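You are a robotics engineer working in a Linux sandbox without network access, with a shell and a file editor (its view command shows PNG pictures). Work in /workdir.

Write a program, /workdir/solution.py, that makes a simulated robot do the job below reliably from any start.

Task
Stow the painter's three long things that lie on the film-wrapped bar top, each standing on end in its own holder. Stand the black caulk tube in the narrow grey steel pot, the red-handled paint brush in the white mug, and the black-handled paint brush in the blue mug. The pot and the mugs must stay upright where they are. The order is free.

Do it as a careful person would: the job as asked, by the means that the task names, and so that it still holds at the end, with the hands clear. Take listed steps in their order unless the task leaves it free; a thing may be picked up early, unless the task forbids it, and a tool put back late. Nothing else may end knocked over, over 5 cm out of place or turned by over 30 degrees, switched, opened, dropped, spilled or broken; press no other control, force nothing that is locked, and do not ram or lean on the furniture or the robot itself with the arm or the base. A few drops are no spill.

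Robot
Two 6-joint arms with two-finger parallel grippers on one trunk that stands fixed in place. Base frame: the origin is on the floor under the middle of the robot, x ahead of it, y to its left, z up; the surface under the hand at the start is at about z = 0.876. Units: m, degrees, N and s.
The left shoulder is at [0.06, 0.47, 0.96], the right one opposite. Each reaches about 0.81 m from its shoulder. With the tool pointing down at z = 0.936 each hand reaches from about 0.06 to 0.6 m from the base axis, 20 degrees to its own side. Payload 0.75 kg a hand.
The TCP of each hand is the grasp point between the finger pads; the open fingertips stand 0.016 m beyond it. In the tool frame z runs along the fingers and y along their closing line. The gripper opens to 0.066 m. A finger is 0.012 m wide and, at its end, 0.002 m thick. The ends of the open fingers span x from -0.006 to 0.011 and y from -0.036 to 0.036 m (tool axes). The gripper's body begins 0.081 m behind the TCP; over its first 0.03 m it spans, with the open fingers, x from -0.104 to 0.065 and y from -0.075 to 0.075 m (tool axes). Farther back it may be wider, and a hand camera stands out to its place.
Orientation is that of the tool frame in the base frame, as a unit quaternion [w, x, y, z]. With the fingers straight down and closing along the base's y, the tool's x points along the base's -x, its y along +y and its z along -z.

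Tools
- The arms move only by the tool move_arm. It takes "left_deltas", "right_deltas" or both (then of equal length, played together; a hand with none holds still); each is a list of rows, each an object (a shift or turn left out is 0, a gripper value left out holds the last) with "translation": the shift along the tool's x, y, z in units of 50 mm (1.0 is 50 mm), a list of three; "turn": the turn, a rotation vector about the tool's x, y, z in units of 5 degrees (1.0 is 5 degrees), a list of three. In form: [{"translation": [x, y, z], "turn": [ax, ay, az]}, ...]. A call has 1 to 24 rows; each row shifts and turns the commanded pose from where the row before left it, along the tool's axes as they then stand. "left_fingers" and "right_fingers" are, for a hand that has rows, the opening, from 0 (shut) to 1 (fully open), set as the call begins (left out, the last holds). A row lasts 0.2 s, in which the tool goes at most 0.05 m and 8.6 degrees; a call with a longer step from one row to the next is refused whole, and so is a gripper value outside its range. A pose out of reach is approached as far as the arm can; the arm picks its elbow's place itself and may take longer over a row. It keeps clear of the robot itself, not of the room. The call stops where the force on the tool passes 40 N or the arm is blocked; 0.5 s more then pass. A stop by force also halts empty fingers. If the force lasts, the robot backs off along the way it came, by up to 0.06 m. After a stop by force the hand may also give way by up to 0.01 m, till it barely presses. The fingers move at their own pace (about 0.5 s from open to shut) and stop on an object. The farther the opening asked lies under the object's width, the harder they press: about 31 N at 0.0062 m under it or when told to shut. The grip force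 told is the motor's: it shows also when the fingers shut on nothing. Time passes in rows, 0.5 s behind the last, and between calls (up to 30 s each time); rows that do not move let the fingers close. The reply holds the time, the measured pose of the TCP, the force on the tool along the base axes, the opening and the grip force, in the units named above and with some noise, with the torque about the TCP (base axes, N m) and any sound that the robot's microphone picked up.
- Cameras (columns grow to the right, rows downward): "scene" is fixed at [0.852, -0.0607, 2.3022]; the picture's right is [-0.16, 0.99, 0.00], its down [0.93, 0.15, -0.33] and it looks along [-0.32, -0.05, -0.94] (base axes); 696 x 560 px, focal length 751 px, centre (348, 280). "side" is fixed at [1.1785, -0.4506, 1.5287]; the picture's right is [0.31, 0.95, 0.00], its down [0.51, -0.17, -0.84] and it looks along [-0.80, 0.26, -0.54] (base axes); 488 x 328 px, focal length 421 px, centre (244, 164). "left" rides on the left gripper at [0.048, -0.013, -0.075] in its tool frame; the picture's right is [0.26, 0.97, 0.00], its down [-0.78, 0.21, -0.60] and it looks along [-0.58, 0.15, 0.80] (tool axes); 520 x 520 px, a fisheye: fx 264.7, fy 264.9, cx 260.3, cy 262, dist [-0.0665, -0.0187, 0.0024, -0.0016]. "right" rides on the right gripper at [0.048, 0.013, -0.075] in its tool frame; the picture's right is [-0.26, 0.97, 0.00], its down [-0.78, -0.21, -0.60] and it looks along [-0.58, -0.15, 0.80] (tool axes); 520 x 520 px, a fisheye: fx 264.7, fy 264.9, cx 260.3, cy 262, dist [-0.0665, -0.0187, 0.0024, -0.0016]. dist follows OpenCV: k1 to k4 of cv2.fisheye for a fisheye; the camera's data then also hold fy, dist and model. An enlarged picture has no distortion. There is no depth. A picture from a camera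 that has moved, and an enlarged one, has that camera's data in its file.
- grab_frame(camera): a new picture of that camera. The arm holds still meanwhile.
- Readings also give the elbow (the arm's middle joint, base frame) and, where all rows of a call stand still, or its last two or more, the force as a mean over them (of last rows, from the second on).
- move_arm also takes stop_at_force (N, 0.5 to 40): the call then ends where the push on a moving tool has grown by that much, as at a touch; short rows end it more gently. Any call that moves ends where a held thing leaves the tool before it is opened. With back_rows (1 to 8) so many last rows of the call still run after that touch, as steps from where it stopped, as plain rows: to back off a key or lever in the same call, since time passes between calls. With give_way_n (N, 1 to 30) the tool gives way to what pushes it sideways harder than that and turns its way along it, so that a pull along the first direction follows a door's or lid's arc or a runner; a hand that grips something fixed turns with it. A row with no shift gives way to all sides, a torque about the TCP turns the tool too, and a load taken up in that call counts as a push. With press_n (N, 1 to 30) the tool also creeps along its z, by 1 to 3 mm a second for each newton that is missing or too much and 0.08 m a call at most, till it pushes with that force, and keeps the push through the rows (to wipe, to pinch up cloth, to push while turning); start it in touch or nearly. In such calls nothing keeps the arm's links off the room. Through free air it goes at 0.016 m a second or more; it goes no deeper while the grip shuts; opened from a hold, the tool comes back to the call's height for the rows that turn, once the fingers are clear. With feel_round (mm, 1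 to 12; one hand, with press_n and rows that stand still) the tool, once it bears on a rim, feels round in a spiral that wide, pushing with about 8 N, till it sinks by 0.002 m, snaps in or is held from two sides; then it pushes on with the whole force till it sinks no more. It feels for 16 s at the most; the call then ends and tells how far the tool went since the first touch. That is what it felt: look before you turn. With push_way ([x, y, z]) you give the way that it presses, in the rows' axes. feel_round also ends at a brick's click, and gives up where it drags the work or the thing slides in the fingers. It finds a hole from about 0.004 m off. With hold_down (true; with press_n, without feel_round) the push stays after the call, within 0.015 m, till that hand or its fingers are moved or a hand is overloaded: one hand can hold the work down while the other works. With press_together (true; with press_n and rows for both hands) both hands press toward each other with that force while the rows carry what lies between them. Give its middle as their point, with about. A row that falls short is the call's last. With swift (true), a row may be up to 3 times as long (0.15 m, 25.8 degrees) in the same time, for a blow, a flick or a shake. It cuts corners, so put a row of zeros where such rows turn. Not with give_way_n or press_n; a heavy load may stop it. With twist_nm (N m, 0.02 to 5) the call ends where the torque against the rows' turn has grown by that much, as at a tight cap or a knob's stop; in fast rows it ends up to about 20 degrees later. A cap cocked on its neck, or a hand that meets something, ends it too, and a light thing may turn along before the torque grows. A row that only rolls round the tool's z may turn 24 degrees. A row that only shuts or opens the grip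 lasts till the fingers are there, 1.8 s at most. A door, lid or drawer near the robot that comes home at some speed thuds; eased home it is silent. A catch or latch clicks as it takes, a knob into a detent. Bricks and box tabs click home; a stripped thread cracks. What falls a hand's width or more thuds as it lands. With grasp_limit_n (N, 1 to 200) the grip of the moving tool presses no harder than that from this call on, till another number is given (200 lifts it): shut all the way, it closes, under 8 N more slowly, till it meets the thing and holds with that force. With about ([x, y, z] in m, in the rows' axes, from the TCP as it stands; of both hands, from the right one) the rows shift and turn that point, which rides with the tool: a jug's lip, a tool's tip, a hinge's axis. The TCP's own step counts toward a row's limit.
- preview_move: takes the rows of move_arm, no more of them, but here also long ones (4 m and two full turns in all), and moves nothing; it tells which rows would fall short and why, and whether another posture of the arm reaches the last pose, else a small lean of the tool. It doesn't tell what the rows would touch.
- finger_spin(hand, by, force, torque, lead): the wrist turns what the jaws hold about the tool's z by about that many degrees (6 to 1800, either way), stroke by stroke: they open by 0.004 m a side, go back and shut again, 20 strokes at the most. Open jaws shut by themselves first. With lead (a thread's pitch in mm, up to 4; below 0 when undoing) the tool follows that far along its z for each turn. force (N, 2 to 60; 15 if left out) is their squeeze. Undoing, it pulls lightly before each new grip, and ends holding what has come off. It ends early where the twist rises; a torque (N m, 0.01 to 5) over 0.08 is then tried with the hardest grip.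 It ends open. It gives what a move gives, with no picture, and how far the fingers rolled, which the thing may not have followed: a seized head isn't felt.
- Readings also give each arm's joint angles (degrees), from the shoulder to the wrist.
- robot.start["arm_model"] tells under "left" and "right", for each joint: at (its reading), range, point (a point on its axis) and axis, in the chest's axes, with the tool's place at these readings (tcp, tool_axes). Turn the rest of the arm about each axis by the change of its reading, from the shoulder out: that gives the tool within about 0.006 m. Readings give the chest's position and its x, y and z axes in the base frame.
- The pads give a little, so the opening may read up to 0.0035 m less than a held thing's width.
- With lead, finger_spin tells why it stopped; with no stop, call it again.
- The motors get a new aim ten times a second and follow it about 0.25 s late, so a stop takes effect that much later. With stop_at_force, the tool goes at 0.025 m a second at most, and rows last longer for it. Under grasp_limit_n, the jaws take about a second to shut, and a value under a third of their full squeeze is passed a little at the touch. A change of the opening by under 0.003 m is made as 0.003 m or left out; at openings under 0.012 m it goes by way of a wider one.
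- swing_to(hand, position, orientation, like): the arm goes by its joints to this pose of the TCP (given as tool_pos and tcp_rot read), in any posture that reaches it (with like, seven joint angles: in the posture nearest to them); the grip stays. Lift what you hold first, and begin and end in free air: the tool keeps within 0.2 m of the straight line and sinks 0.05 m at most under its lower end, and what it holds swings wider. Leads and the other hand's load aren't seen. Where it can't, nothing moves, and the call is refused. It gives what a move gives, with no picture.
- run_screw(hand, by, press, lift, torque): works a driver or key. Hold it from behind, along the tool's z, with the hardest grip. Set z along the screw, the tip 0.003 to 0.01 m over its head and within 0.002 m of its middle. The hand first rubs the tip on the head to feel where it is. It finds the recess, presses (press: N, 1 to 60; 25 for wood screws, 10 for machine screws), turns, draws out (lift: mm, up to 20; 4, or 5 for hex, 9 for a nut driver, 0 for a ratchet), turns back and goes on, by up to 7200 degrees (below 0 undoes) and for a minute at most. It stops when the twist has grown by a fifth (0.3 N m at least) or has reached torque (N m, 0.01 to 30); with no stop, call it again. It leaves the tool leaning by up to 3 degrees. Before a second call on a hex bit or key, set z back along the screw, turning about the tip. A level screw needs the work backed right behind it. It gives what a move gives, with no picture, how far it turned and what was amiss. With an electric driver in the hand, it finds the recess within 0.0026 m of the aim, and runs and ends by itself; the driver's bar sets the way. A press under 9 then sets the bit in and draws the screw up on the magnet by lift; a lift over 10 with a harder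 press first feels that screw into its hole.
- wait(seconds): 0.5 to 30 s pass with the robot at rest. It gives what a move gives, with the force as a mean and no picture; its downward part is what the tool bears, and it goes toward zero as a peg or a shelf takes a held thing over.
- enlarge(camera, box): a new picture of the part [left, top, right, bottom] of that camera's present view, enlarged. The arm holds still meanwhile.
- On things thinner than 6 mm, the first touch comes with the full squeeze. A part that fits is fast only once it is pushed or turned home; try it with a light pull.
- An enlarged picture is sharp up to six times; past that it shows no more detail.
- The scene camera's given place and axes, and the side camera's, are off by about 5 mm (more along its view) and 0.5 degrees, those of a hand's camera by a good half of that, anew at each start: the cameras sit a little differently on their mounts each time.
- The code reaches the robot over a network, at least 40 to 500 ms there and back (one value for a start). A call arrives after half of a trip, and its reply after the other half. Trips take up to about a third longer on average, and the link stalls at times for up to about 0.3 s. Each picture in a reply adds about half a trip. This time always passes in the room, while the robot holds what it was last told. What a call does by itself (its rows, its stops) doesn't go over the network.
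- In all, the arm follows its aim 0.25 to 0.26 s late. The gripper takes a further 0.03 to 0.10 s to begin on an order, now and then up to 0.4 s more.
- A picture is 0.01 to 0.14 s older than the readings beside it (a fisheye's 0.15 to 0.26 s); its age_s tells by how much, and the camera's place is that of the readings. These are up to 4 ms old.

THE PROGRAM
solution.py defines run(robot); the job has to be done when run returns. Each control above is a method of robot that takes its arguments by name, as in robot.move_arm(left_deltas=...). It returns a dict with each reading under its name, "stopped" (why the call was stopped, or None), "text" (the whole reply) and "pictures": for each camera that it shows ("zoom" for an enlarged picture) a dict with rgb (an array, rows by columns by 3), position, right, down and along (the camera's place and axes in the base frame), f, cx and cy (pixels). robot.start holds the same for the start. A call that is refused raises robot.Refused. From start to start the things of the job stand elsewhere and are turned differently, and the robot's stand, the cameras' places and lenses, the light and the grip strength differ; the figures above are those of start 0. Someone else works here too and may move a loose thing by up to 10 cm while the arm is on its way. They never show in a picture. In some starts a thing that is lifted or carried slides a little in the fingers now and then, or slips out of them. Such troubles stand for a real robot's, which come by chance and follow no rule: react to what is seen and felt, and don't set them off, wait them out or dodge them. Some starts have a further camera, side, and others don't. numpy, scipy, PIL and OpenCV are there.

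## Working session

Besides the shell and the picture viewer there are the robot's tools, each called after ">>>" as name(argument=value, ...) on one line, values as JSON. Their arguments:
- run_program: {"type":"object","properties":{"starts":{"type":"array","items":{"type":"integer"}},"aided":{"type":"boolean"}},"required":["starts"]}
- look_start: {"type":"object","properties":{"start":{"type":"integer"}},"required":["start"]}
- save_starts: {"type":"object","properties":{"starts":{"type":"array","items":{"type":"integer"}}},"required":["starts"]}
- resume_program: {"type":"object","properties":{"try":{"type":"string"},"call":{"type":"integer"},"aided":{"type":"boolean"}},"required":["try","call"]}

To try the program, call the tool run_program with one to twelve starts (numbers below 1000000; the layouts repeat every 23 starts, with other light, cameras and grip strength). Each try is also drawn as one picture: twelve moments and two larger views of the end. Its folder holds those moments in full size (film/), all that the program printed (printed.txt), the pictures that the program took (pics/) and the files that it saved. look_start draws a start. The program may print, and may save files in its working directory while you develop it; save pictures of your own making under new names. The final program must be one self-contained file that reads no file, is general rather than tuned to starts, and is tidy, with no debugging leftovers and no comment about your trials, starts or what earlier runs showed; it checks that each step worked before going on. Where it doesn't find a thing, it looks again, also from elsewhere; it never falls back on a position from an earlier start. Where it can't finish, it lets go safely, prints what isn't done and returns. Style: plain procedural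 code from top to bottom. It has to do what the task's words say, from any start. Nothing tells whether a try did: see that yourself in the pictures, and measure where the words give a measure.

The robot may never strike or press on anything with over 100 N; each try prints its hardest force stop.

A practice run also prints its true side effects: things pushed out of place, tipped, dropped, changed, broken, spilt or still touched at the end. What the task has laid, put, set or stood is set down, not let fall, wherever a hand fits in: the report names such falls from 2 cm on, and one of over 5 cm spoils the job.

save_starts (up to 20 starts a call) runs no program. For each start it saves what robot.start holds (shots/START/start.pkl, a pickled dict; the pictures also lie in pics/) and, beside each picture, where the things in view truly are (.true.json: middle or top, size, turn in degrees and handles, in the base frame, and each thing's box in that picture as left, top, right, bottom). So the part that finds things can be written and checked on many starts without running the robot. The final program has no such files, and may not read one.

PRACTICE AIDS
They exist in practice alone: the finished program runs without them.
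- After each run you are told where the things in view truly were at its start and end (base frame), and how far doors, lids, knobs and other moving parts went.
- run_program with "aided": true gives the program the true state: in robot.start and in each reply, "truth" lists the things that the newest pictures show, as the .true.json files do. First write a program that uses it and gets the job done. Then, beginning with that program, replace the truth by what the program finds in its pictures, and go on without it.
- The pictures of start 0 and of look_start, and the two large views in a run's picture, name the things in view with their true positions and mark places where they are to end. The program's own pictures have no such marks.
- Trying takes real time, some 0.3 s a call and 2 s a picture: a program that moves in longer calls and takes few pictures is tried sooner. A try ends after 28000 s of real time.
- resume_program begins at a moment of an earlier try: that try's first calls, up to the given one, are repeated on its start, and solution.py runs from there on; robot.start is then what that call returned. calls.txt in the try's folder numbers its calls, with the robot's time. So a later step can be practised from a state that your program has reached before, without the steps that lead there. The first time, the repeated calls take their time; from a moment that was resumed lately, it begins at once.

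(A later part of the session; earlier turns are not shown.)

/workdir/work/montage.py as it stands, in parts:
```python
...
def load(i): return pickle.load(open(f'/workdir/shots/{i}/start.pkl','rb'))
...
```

View /workdir/work/m0.png

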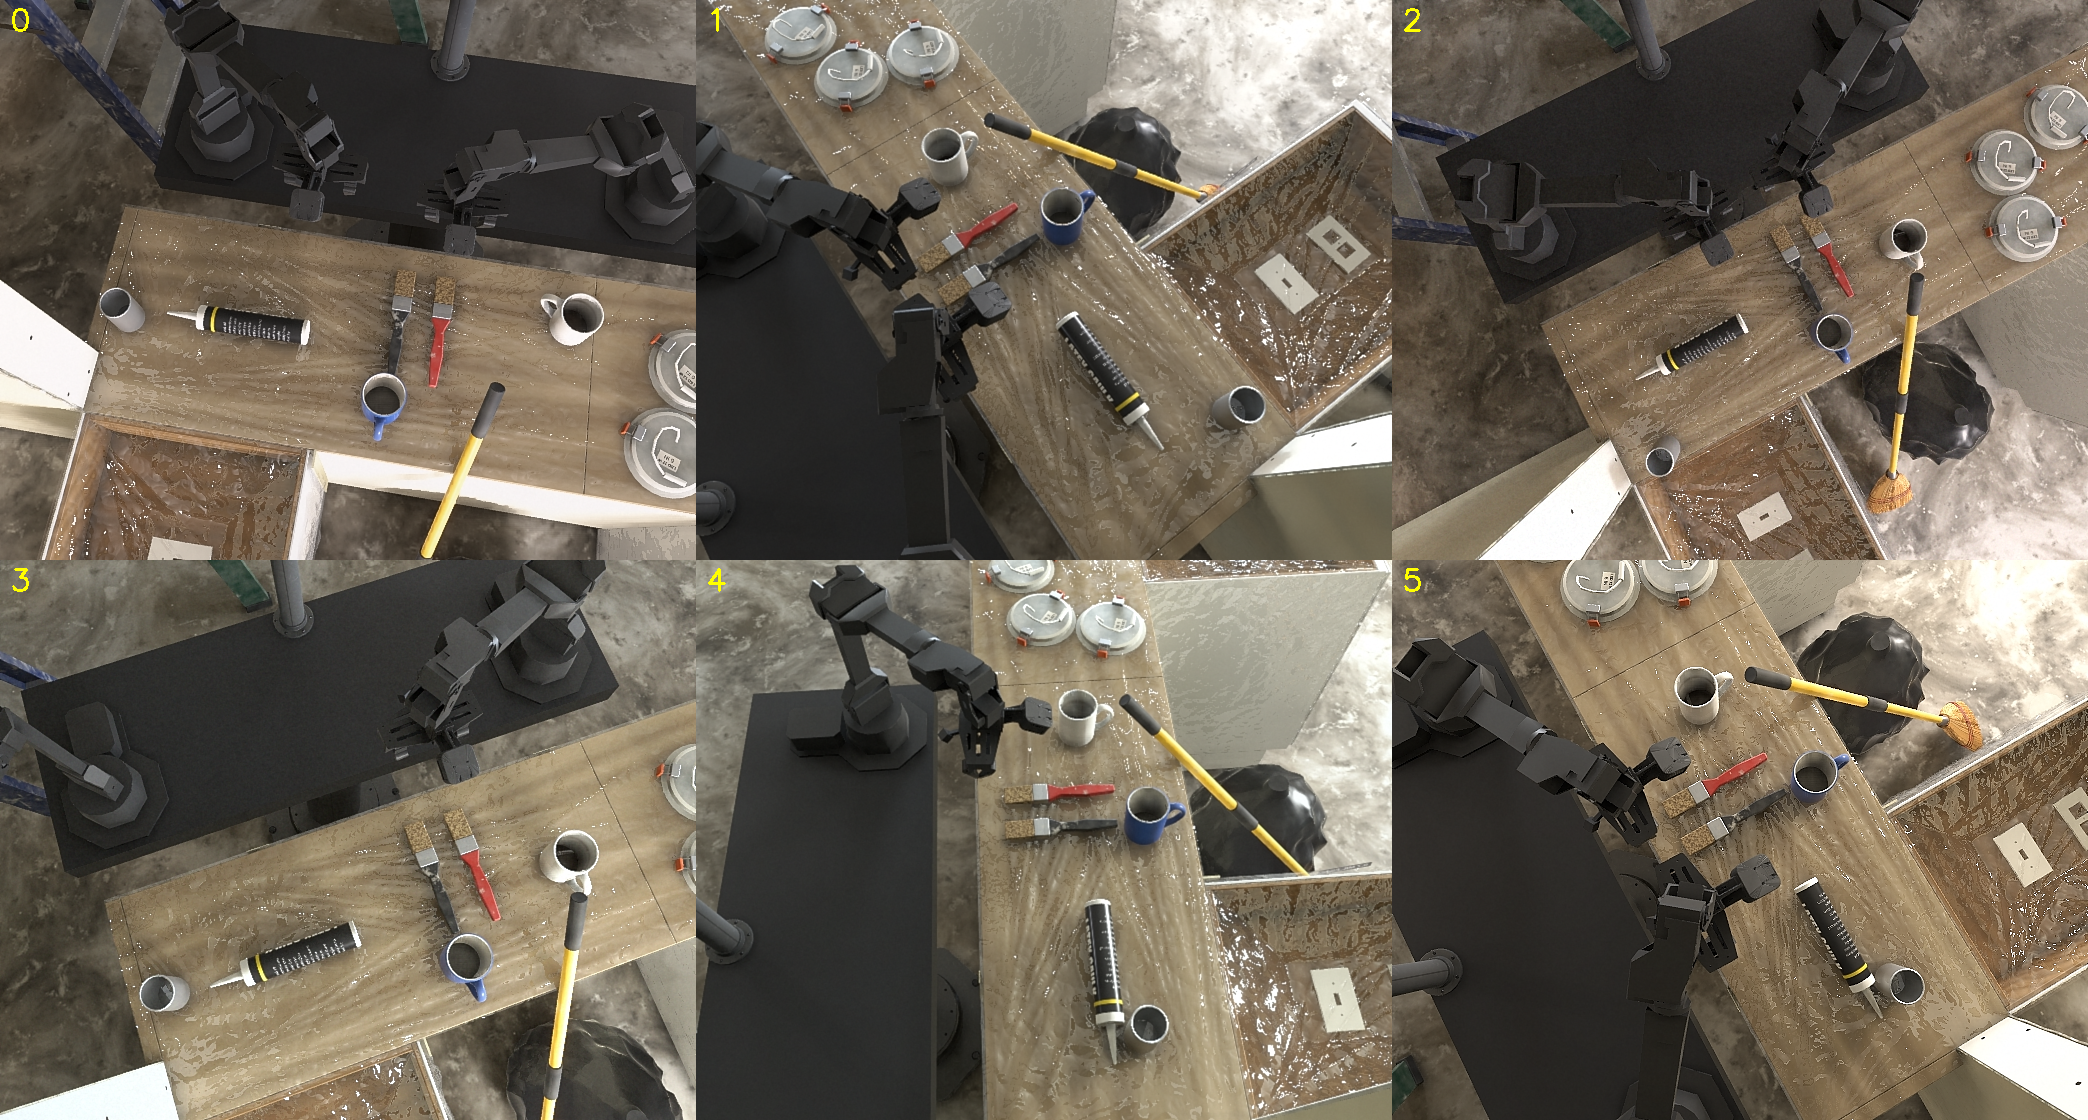

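View /workdir/work/m1.png

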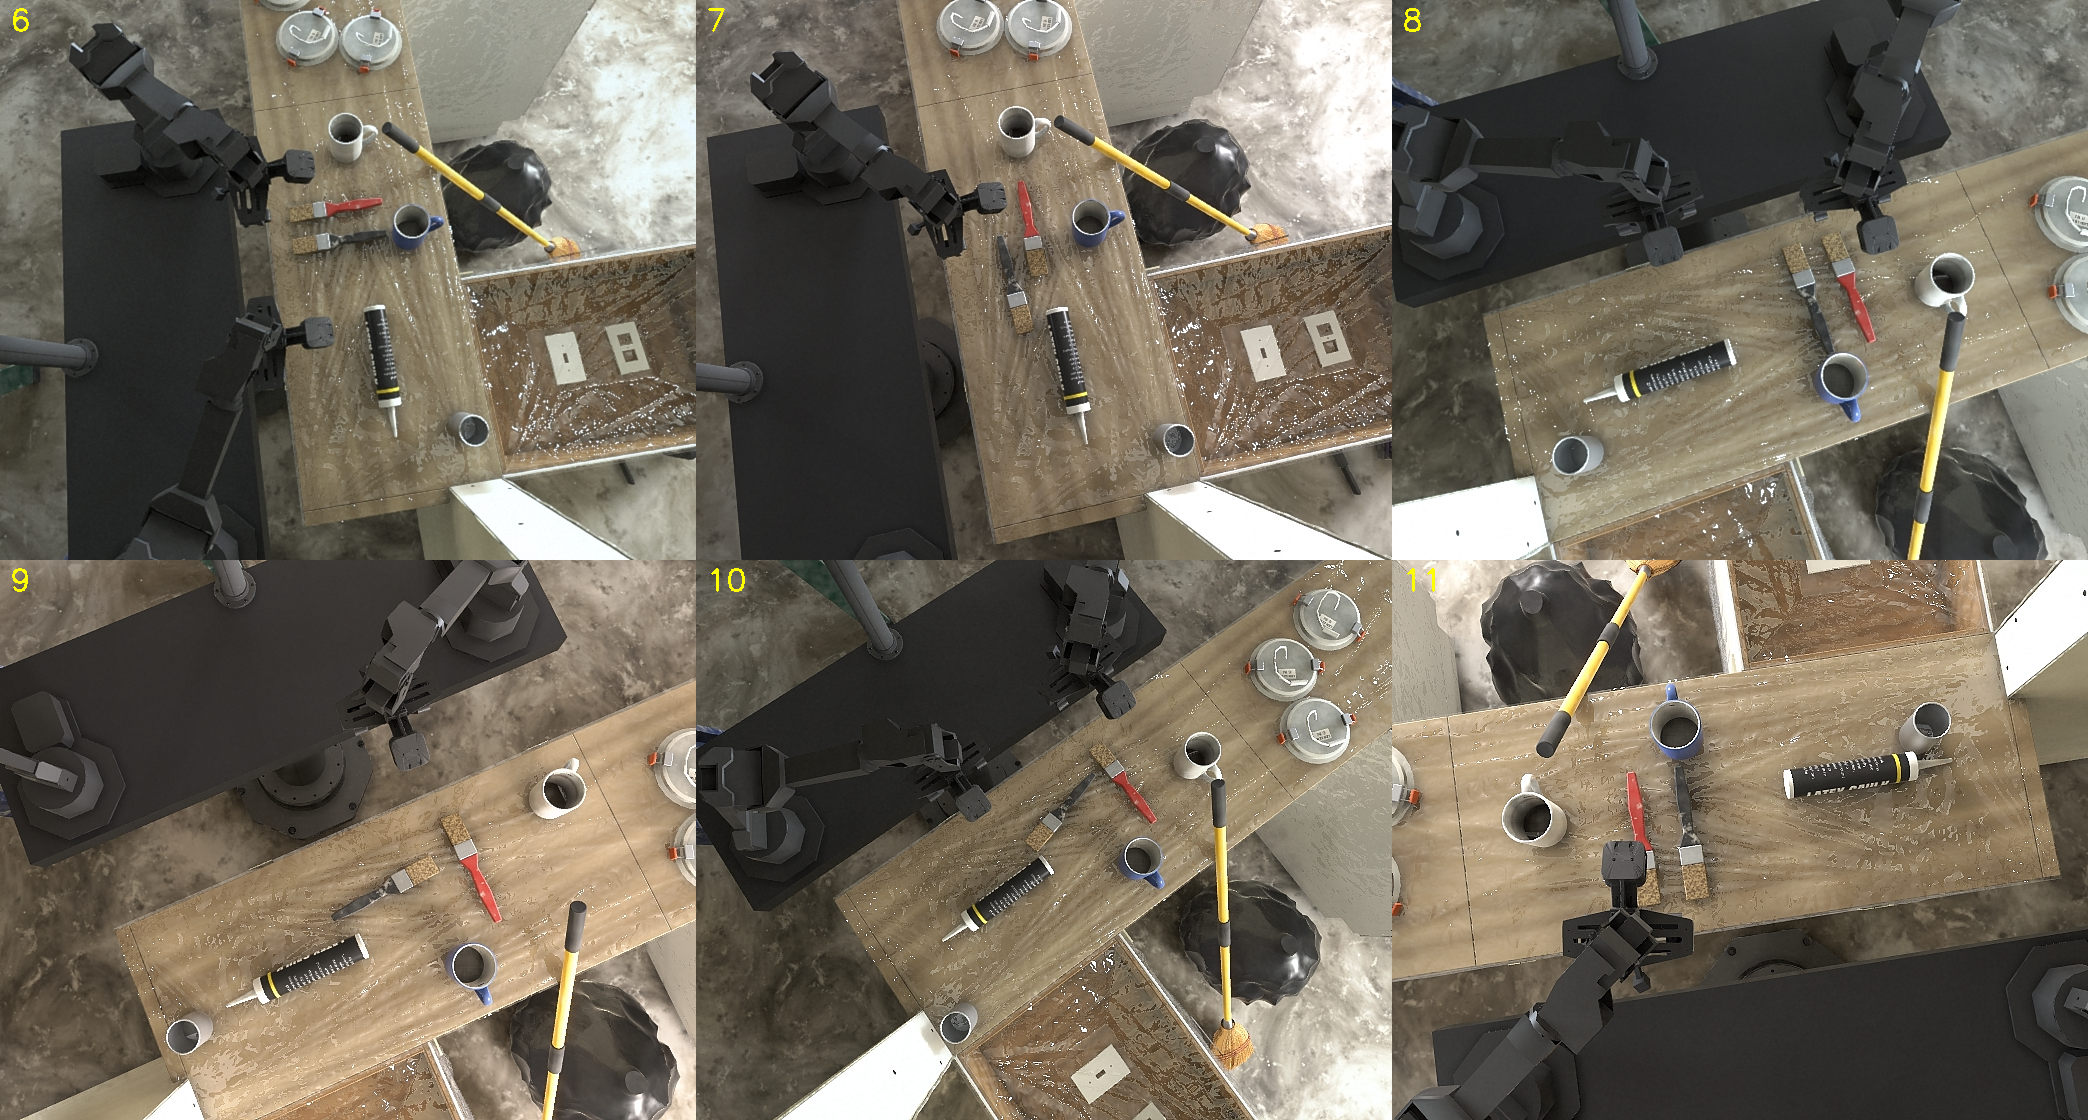

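View /workdir/work/m2.png

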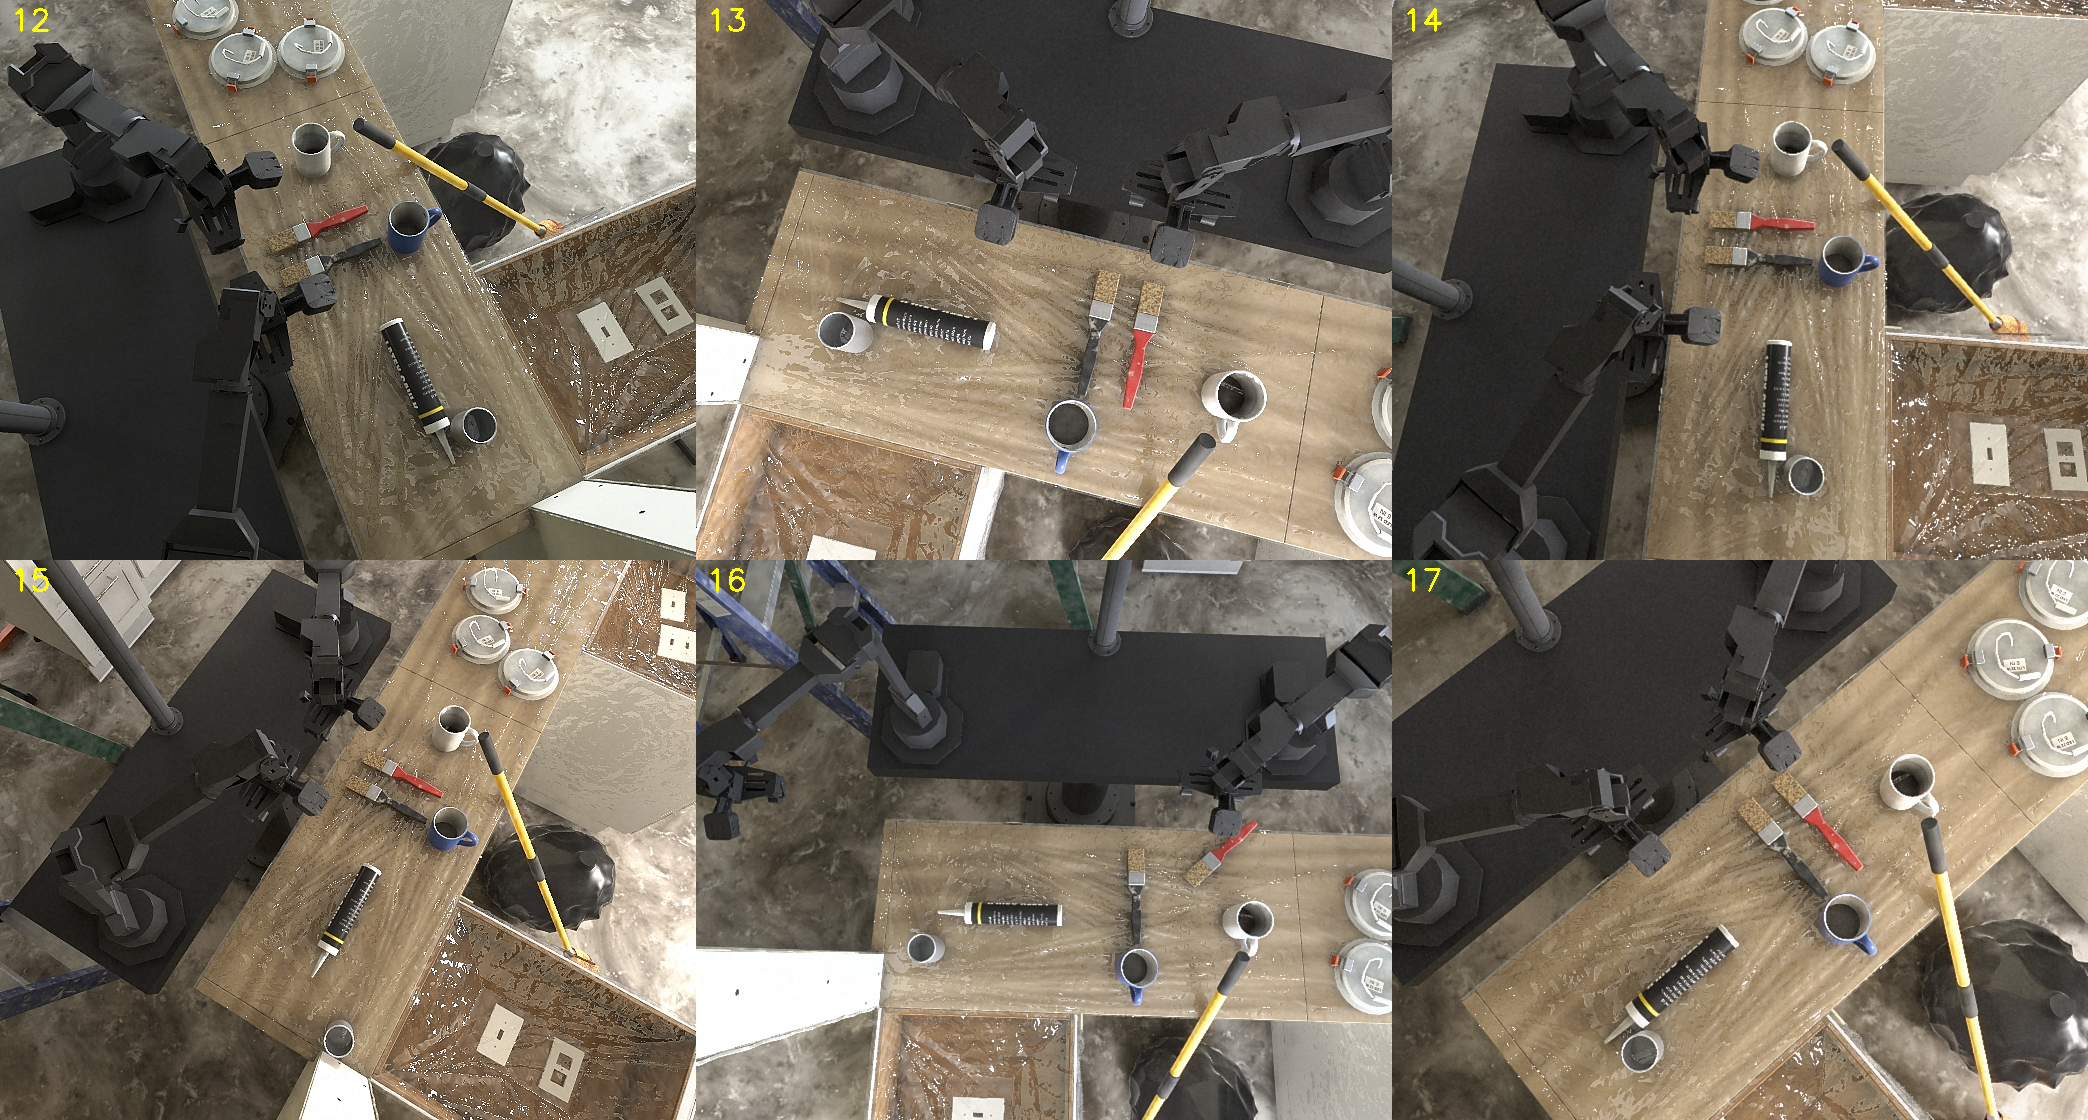

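View /workdir/work/m3.png

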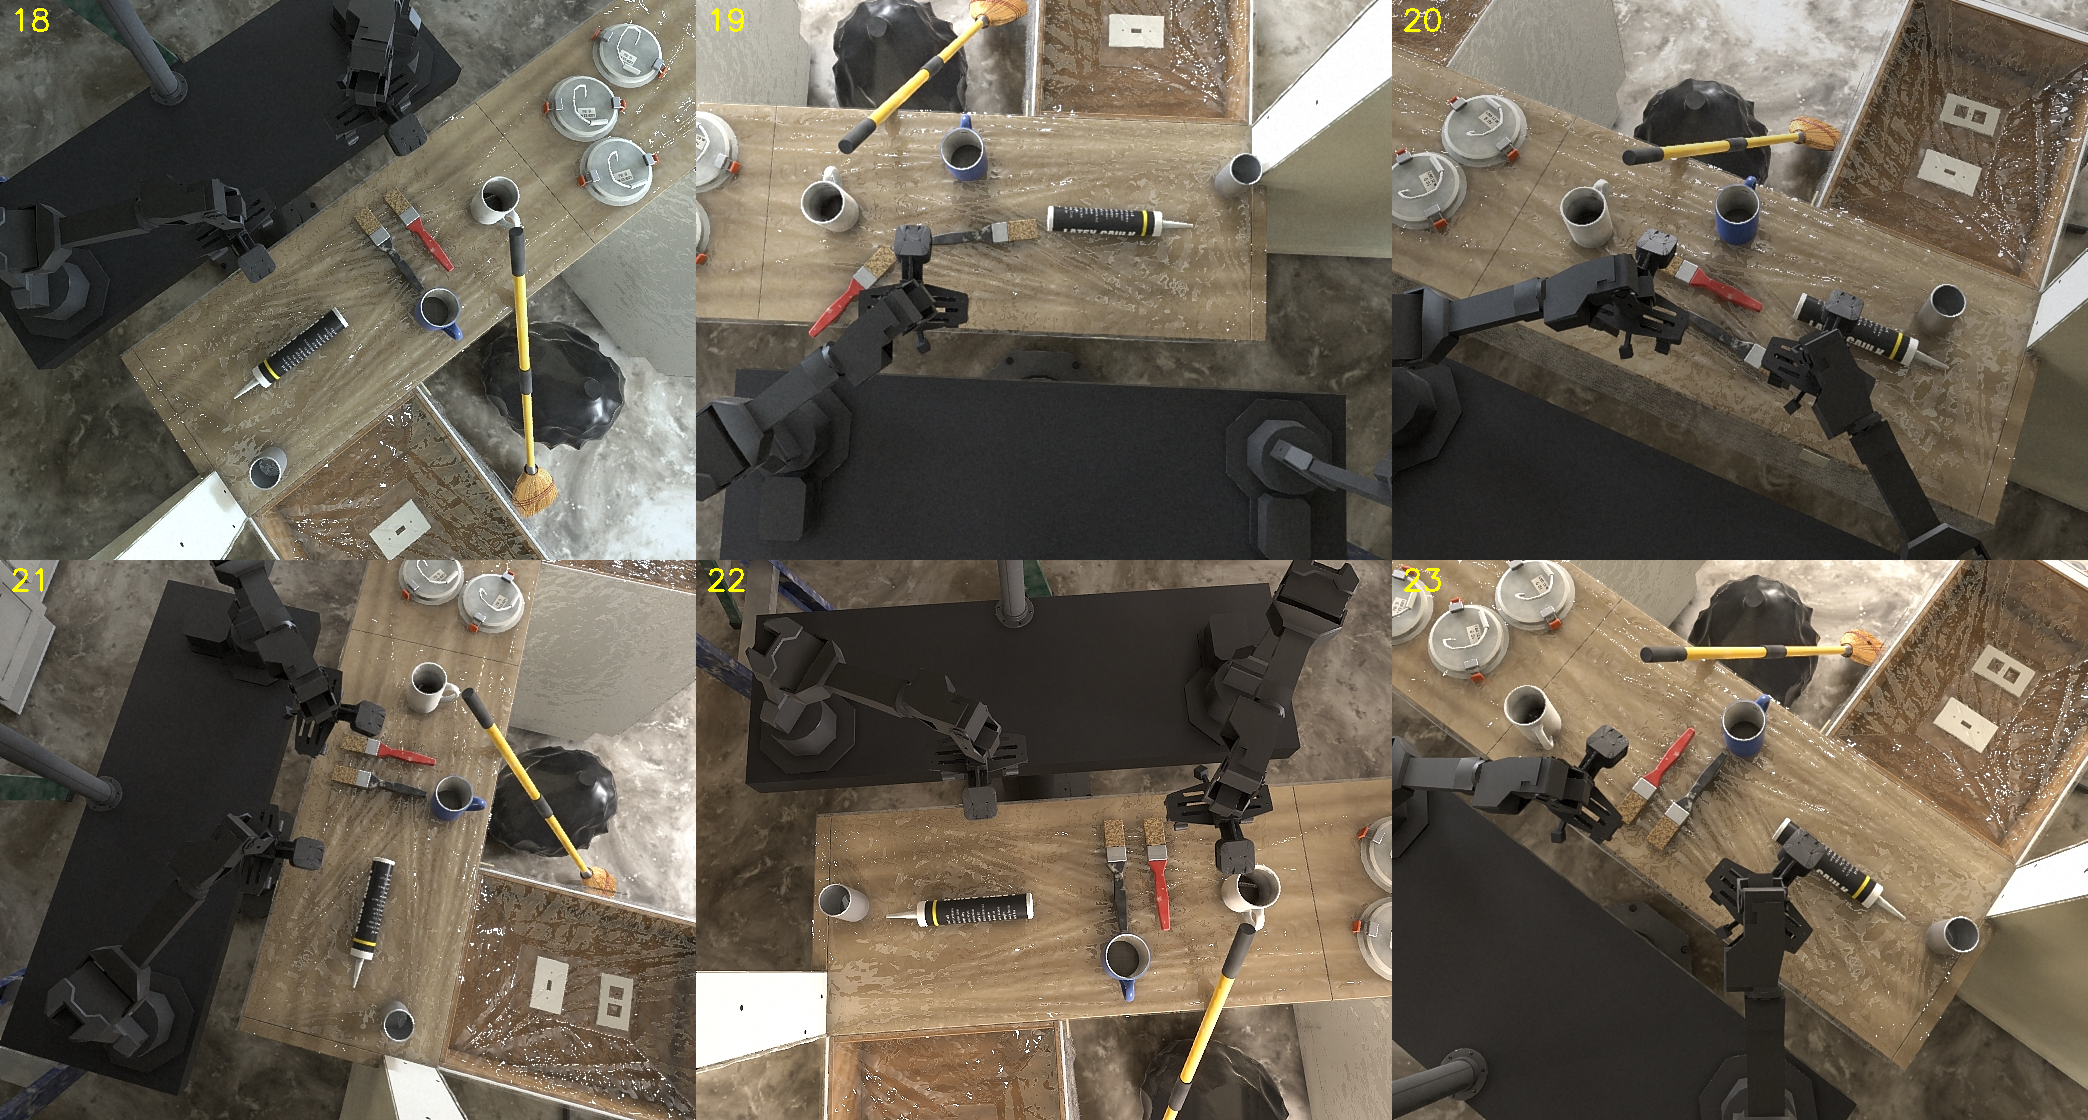

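```bash
cd /workdir; python3 - <<'E'
import json,pickle,glob
import numpy as np
for i in range(40):
    d=pickle.load(open(f'/workdir/shots/{i}/start.pkl','rb'))
    th={}
    for f in glob.glob(f'/workdir/shots/{i}/pics/*.true.json'):
        for t in json.load(open(f))['things']:
            if 'top' in t: th[(t['name'],t['top'][2])]=(t['top'][:2],t['yaw'])
            elif t['name']!='mug' and t['name']!='stirrer pot': th[t['name']]=(t['centre'][:2],t['yaw'])
    print(i, 'side' in d['pictures'], np.round(d['pictures']['scene']['position'],2), round(d['pictures']['scene']['f']), *[f"{k if isinstance(k,str) else k[0]}"[:5]+f"{v[0]}{v[1]:.0f}" for k,v in sorted(th.items(),key=str)])
E
```

```text
0 True [ 0.85 -0.06  2.3 ] 751 latex[0.49, -0.341]90 paint[0.439, -0.03]-180 sash [0.441, 0.05]-180 mug[0.388, 0.3]-117 mug[0.6, -0.04]0 stick[0.508, -0.557]69
1 True [ 0.29 -0.32  1.9 ] 570 latex[0.49, -0.241]90 paint[0.439, 0.07]-180 sash [0.442, 0.15]180 mug[0.49, 0.307]0 mug[0.6, 0.06]0 stick[0.63, -0.401]-83
2 True [ 0.49 -0.11  1.96] 454 latex[0.49, -0.241]90 paint[0.439, 0.07]-180 sash [0.442, 0.15]180 mug[0.49, 0.307]0 mug[0.6, 0.06]0 stick[0.666, -0.391]124
3 True [ 0.6  -0.14  2.05] 628 latex[0.49, -0.241]90 paint[0.439, 0.07]-180 sash [0.442, 0.15]180 mug[0.49, 0.307]0 mug[0.6, 0.06]0 stick[0.479, -0.451]-73
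4 True [ 0.36 -0.44  2.03] 657 latex[0.49, -0.141]90 paint[0.439, 0.17]-180 sash [0.441, 0.25]-180 mug[0.49, 0.408]0 mug[0.6, 0.16]0 stick[0.543, -0.235]0
5 True [ 0.36 -0.2   1.91] 537 latex[0.49, -0.341]90 paint[0.439, -0.03]-180 sash [0.441, 0.05]180 mug[0.49, 0.207]0 mug[0.6, -0.04]0 stick[0.543, -0.435]0
6 True [ 0.42 -0.16  1.92] 463 latex[0.49, -0.141]90 paint[0.439, 0.17]-180 sash [0.442, 0.25]180 mug[0.6, 0.16]0 stick[0.638, -0.283]-113
7 True [ 0.42 -0.21  2.09] 569 latex[0.49, -0.141]90 paint[0.411, 0.078]-87 sash [0.473, 0.194]-91 mug[0.6, 0.16]0 stick[0.658, -0.306]-14
8 True [ 0.64 -0.04  1.91] 551 latex[0.49, -0.141]90 paint[0.439, 0.17]-180 sash [0.441, 0.25]-180 mug[0.6, 0.16]0 stick[0.578, -0.302]161
9 True [ 0.55 -0.06  2.09] 628 latex[0.59, -0.191]90 paint[0.513, 0.025]95 sash [0.542, 0.199]180 mug[0.478, 0.395]128 mug[0.7, 0.11]0 stick[0.606, -0.4]100
10 True [ 0.58 -0.09  1.95] 482 latex[0.49, -0.141]90 paint[0.41, 0.099]-77 sash [0.442, 0.25]180 mug[0.49, 0.407]0 mug[0.6, 0.16]0 stick[0.648, -0.337]-10
11 True [0.3  0.05 2.05] 699 latex[0.49, -0.191]90 paint[0.439, 0.12]-180 sash [0.442, 0.2]180 mug[0.49, 0.357]0 mug[0.6, 0.11]0 stick[0.543, -0.285]0
12 True [ 0.31 -0.29  1.87] 508 latex[0.49, -0.241]90 paint[0.439, 0.07]-180 sash [0.442, 0.15]180 mug[0.49, 0.307]0 mug[0.6, 0.06]0 stick[0.543, -0.335]0
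13 True [0.55 0.01 1.9 ] 587 latex[0.49, -0.241]90 paint[0.439, 0.07]-180 sash [0.442, 0.15]180 mug[0.49, 0.307]0 mug[0.6, 0.06]0
14 True [ 0.43 -0.22  1.88] 509 latex[0.49, -0.191]90 paint[0.439, 0.12]-180 sash [0.441, 0.2]-180 mug[0.6, 0.11]0 stick[0.543, -0.285]0
15 True [ 0.55 -0.34  1.92] 445 latex[0.49, -0.241]90 paint[0.439, 0.07]-180 sash [0.441, 0.15]-180 mug[0.49, 0.308]0 mug[0.6, 0.06]0 stick[0.603, -0.453]46
16 True [ 0.63 -0.14  2.04] 506 latex[0.54, -0.241]90 paint[0.489, 0.07]-180 sash [0.377, 0.275]-48 mug[0.54, 0.307]0 mug[0.65, 0.06]0 stick[0.622, -0.392]92
17 True [ 0.56 -0.15  2.25] 769 latex[0.49, -0.241]90 paint[0.439, 0.07]-180 sash [0.441, 0.15]-180 mug[0.49, 0.308]0 mug[0.6, 0.06]0 stick[0.543, -0.335]0
18 True [ 0.56 -0.06  1.93] 487 latex[0.49, -0.141]90 paint[0.439, 0.17]-180 sash [0.441, 0.25]-180 mug[0.49, 0.408]0 mug[0.6, 0.16]0 stick[0.643, -0.295]134
19 True [0.26 0.   2.08] 621 latex[0.49, -0.141]90 paint[0.455, 0.129]-81 sash [0.334, 0.37]-41 mug[0.49, 0.408]0 mug[0.6, 0.16]0 stick[0.583, -0.356]-96
20 True [ 0.02 -0.18  2.18] 769 latex[0.49, -0.241]90 paint[0.385, -0.031]-100 sash [0.472, 0.067]86 mug[0.49, 0.308]0 mug[0.6, 0.06]0 stick[0.572, -0.333]-127
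21 True [ 0.46 -0.15  1.93] 461 latex[0.49, -0.141]90 paint[0.439, 0.17]-180 sash [0.441, 0.25]-180 mug[0.49, 0.408]0 mug[0.6, 0.16]0 stick[0.59, -0.317]22
22 True [0.61 0.02 1.95] 544 latex[0.49, -0.141]90 paint[0.439, 0.17]-180 sash [0.442, 0.25]180 mug[0.49, 0.407]0 mug[0.6, 0.16]0
23 True [ 0.25 -0.3   2.01] 608 latex[0.49, -0.341]90 paint[0.439, -0.03]-180 sash [0.441, 0.05]180 mug[0.6, -0.04]0
24 True [ 0.44 -0.16  1.95] 448 latex[0.49, -0.241]90 paint[0.439, 0.07]-180 sash [0.442, 0.15]180 mug[0.6, 0.06]0 stick[0.63, -0.401]-83
25 True [ 0.44 -0.11  1.96] 497 latex[0.49, -0.241]90 paint[0.439, 0.07]-180 sash [0.442, 0.15]180 mug[0.49, 0.307]0 mug[0.6, 0.06]0 stick[0.666, -0.391]124
26 True [0.62 0.07 2.01] 604 latex[0.49, -0.241]90 paint[0.439, 0.07]-180 sash [0.442, 0.15]180 mug[0.49, 0.307]0 mug[0.6, 0.06]0 stick[0.479, -0.451]-73
27 True [0.75 0.11 2.21] 769 latex[0.49, -0.141]90 paint[0.439, 0.17]-180 sash [0.441, 0.25]-180 mug[0.49, 0.408]0 mug[0.6, 0.16]0 stick[0.543, -0.235]0
28 True [ 0.31 -0.5   2.2 ] 734 latex[0.49, -0.341]90 paint[0.439, -0.03]-180 sash [0.441, 0.05]-180 mug[0.49, 0.208]0 mug[0.6, -0.04]0 stick[0.543, -0.435]0
29 True [ 0.67 -0.1   2.05] 638 latex[0.49, -0.141]90 paint[0.439, 0.17]-180 sash [0.441, 0.25]-180 mug[0.6, 0.16]0 stick[0.638, -0.283]-113
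30 True [0.08 0.04 2.01] 672 latex[0.49, -0.141]90 paint[0.411, 0.078]-87 sash [0.473, 0.194]-91 mug[0.49, 0.408]0 mug[0.6, 0.16]0 stick[0.658, -0.306]-14
31 True [ 0.56 -0.27  2.07] 608 latex[0.49, -0.141]90 paint[0.439, 0.17]-180 sash [0.442, 0.25]180 mug[0.6, 0.16]0 stick[0.578, -0.302]161
32 True [ 0.42 -0.3   2.08] 526 latex[0.59, -0.191]90 paint[0.513, 0.025]95 sash [0.542, 0.199]180 mug[0.478, 0.395]128 mug[0.7, 0.11]0 stick[0.606, -0.4]100
33 True [ 0.34 -0.18  2.08] 595 latex[0.49, -0.141]90 paint[0.41, 0.099]-77 sash [0.442, 0.25]180 mug[0.49, 0.407]0 mug[0.6, 0.16]0 stick[0.648, -0.337]-10
34 True [0.17 0.15 1.87] 592 latex[0.49, -0.191]90 paint[0.439, 0.12]-180 sash [0.441, 0.2]-180 mug[0.49, 0.358]0 mug[0.6, 0.11]0 stick[0.543, -0.285]0
35 True [0.72 0.26 2.19] 769 latex[0.49, -0.241]90 paint[0.439, 0.07]-180 sash [0.442, 0.15]180 mug[0.49, 0.307]0 mug[0.6, 0.06]0 stick[0.543, -0.335]0
36 True [ 0.66 -0.23  2.22] 769 latex[0.49, -0.241]90 paint[0.439, 0.07]-180 sash [0.441, 0.15]-180 mug[0.49, 0.308]0 mug[0.6, 0.06]0 stick[0.543, -0.335]0
37 True [ 0.38 -0.07  2.07] 570 latex[0.49, -0.191]90 paint[0.439, 0.12]-180 sash [0.442, 0.2]180 mug[0.49, 0.357]0 mug[0.6, 0.11]0 stick[0.543, -0.285]0
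38 True [ 0.48 -0.18  1.96] 424 latex[0.49, -0.241]90 paint[0.439, 0.07]-180 sash [0.442, 0.15]180 mug[0.49, 0.307]0 mug[0.6, 0.06]0 stick[0.603, -0.453]46
39 True [ 0.62 -0.21  2.01] 488 latex[0.54, -0.241]90 paint[0.489, 0.07]-180 sash [0.377, 0.275]-48 mug[0.54, 0.307]0 mug[0.65, 0.06]0 stick[0.622, -0.392]92
```

```bash
cd /workdir; cat > solution.py <<'E'
import numpy as np, pickle
def proj(p,X):
    d=np.array(X)-p['position']
    return p['cx']+p['f']*(d@p['right'])/(d@p['along']), p['cy']+p['f']*(d@p['down'])/(d@p['along'])
def run(robot):
    s=robot.start
    print(s['truth'])
    out=[]
    for cam in ('scene','side'):
        p=s['pictures'][cam]
        for X,r in (([0.49,-0.341,0.903],0.16),([0.508,-0.557,0.93],0.09),([0.44,0.01,0.895],0.14),([0.388,0.3,0.93],0.09),([0.6,-0.04,0.93],0.09),([0.29,0.04,1.17],0.17)):
            u,v=proj(p,X); h=r*p['f']/np.linalg.norm(np.array(X)-p['position'])
            try:
                r=robot.enlarge(camera=cam,box=[int(u-h),int(v-h),int(u+h),int(v+h)])
                z=r['pictures']['zoom']
                print(cam,[int(u-h),int(v-h),int(u+h),int(v+h)],list(r),z['rgb'].shape,{k:v for k,v in z.items() if k!='rgb'}, r['text'])
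            except robot.Refused as e:
                print('refused',e)
    r=robot.enlarge(camera='left',box=[160,160,320,320])
    z=r['pictures']['zoom']
    print(z['rgb'].shape,{k:v for k,v in z.items() if k!='rgb'})
    r=robot.enlarge(camera='left',box=[60,60,460,460])
    z=r['pictures']['zoom']
    print(z['rgb'].shape,{k:v for k,v in z.items() if k!='rgb'})
    r=robot.grab_frame(camera='left'); print(r['text'], list(r))
    r=robot.move_arm(left_deltas=[{'translation':[0,0,-0.5]}]*2); print(r['text'],list(r),list(r['pictures']))
    for i in range(3):
        r=robot.move_arm(left_deltas=[{'translation':[0,0,0]}]*2); print(r['left_tool_pos'],r['left_tcp_rot'],r['time_s'])
    r=robot.preview_move(left_deltas=[{'translation':[-10,0,0]}]); print(r)
    r=robot.wait(seconds=0.5); print(r)
E
```

```text
(no output)
```

>>> run_program(starts=[0], aided=true)

```text
start 0: the program ran to its end; ended at 7 s after 21 calls; force stops 0; side effects: none; picture: runs/003_start0/film.png
truly, at the start (base frame, m): latex caulk tube middle [0.49, -0.341, 0.903], turned 90.0 degrees; stick pot top [0.508, -0.557, 0.88], turned 69.0 degrees; sash brush middle [0.441, 0.05, 0.895], turned -180.0 degrees; mug top [0.388, 0.3, 0.883], turned -117.0 degrees; paint brush middle [0.439, -0.03, 0.895], turned -180.0 degrees; mug top [0.6, -0.04, 0.892], turned 0.0 degrees; mug middle [0.38, 0.284, 0.923], turned -117.0 degrees; mug middle [0.617, -0.04, 0.933], turned 0.0 degrees
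truly, at the end (base frame, m): latex caulk tube middle [0.49, -0.341, 0.903], turned 90.0 degrees; stick pot top [0.508, -0.557, 0.88], turned 69.0 degrees; sash brush middle [0.441, 0.05, 0.895], turned -180.0 degrees; mug top [0.388, 0.3, 0.883], turned -117.0 degrees; paint brush middle [0.439, -0.03, 0.895], turned -180.0 degrees; mug top [0.6, -0.04, 0.892], turned 0.0 degrees; mug middle [0.38, 0.284, 0.923], turned -117.0 degrees; mug middle [0.617, -0.04, 0.933], turned 0.0 degrees
ft_ft_torque: [-0.25, -0.2, -0.01]\nleft_width: 0.0659\nleft_grasp_force: 0.0\nleft_joint angles: [62.0, 39.6, 0.0, 15.5, 0.0, 124.9, 61.9]\nleft_elbow: [0.171, 0.2611, 1.153]\nright_tool_pos: [0.2944, -0.1977, 1.1375]\nright_tcp_rot: [-0.002, 0.0, 1.0, -0.005]\nright_force: [0.8, 0.9, 1.2]\nright_mean force: [1.5, 0.78, 1.1]\nright_ft_torque: [0.0, 0.09, 0.02]\nright_width: 0.0659\nright_grasp_force: 0.1\nright_joint angles: [49.4, 2.4, 0.0, 72.1, -0.2, 106.1, 49.3]\nright_elbow: [0.1072, -0.415, 1.2568]\nchest position: [0.0, -0.0002, 0.9602]\nchest axes: [[1.0, 0.0, 0.0], [0.0, 1.0, 0.0], [0.0, 0.0, 1.0]]', 'time_s': 6.6, 'left_tool_pos': [0.2868, 0.0435, 1.1249], 'left_tcp_rot': [0.001, 0.001, 1.0, 0.0], 'left_force': [-4.7, 7.5, -2.7], 'left_mean force': [-4.21, 7.71, -3.29], 'left_ft_torque': [-0.25, -0.2, -0.01], 'left_width': 0.0659, 'left_grasp_force': 0.0, 'left_joint angles': [62.0, 39.6, 0.0, 15.5, 0.0, 124.9, 61.9], 'left_elbow': [0.171, 0.2611, 1.153], 'right_tool_pos': [0.2944, -0.1977, 1.1375], 'right_tcp_rot': [-0.002, 0.0, 1.0, -0.005], 'right_force': [0.8, 0.9, 1.2], 'right_mean force': [1.5, 0.78, 1.1], 'right_ft_torque': [0.0, 0.09, 0.02], 'right_width': 0.0659, 'right_grasp_force': 0.1, 'right_joint angles': [49.4, 2.4, 0.0, 72.1, -0.2, 106.1, 49.3], 'right_elbow':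 [0.1072, -0.415, 1.2568], 'chest position': [0.0, -0.0002, 0.9602], 'chest axes': [[1.0, 0.0, 0.0], [0.0, 1.0, 0.0], [0.0, 0.0, 1.0]], 'truth': [{'name': 'latex caulk tube', 'centre': [0.49, -0.341, 0.903], 'size': [0.048, 0.046, 0.28], 'yaw': 90.0, 'tilt': 93, 'foot_top_z': [0.873, 0.934]}, {'name': 'stick pot', 'top': [0.508, -0.557, 0.88], 'size': [0.04, 0.04], 'yaw': 69.0}, {'name': 'sash brush', 'centre': [0.441, 0.05, 0.895], 'size': [0.222, 0.038, 0.016], 'yaw': -180.0, 'tilt': 0, 'foot_top_z': [0.886, 0.903]}, {'name': 'mug', 'top': [0.388, 0.3, 0.883], 'size': [0.051, 0.051], 'yaw': -117.0}, {'name': 'paint brush', 'centre': [0.439, -0.03, 0.895], 'size': [0.222, 0.038, 0.016], 'yaw': -180.0, 'tilt': 0, 'foot_top_z': [0.886, 0.903]}, {'name': 'mug', 'top': [0.6, -0.04, 0.892], 'size': [0.051, 0.051], 'yaw': 0.0}, {'name': 'mug', 'centre': [0.38, 0.284, 0.923], 'size': [0.116, 0.078, 0.095], 'yaw': -117.0, 'tilt': 0, 'foot_top_z': [0.876, 0.971], 'handles': [[0.356, 0.236, 0.931]]}, {'name': 'mug', 'centre': [0.617, -0.04, 0.933], 'size': [0.116, 0.078, 0.095], 'yaw': 0.0, 'tilt': 2, 'foot_top_z': [0.883, 0.982], 'handles': [[0.67, -0.04, 0.942]]}], 'pictures': {}}
```

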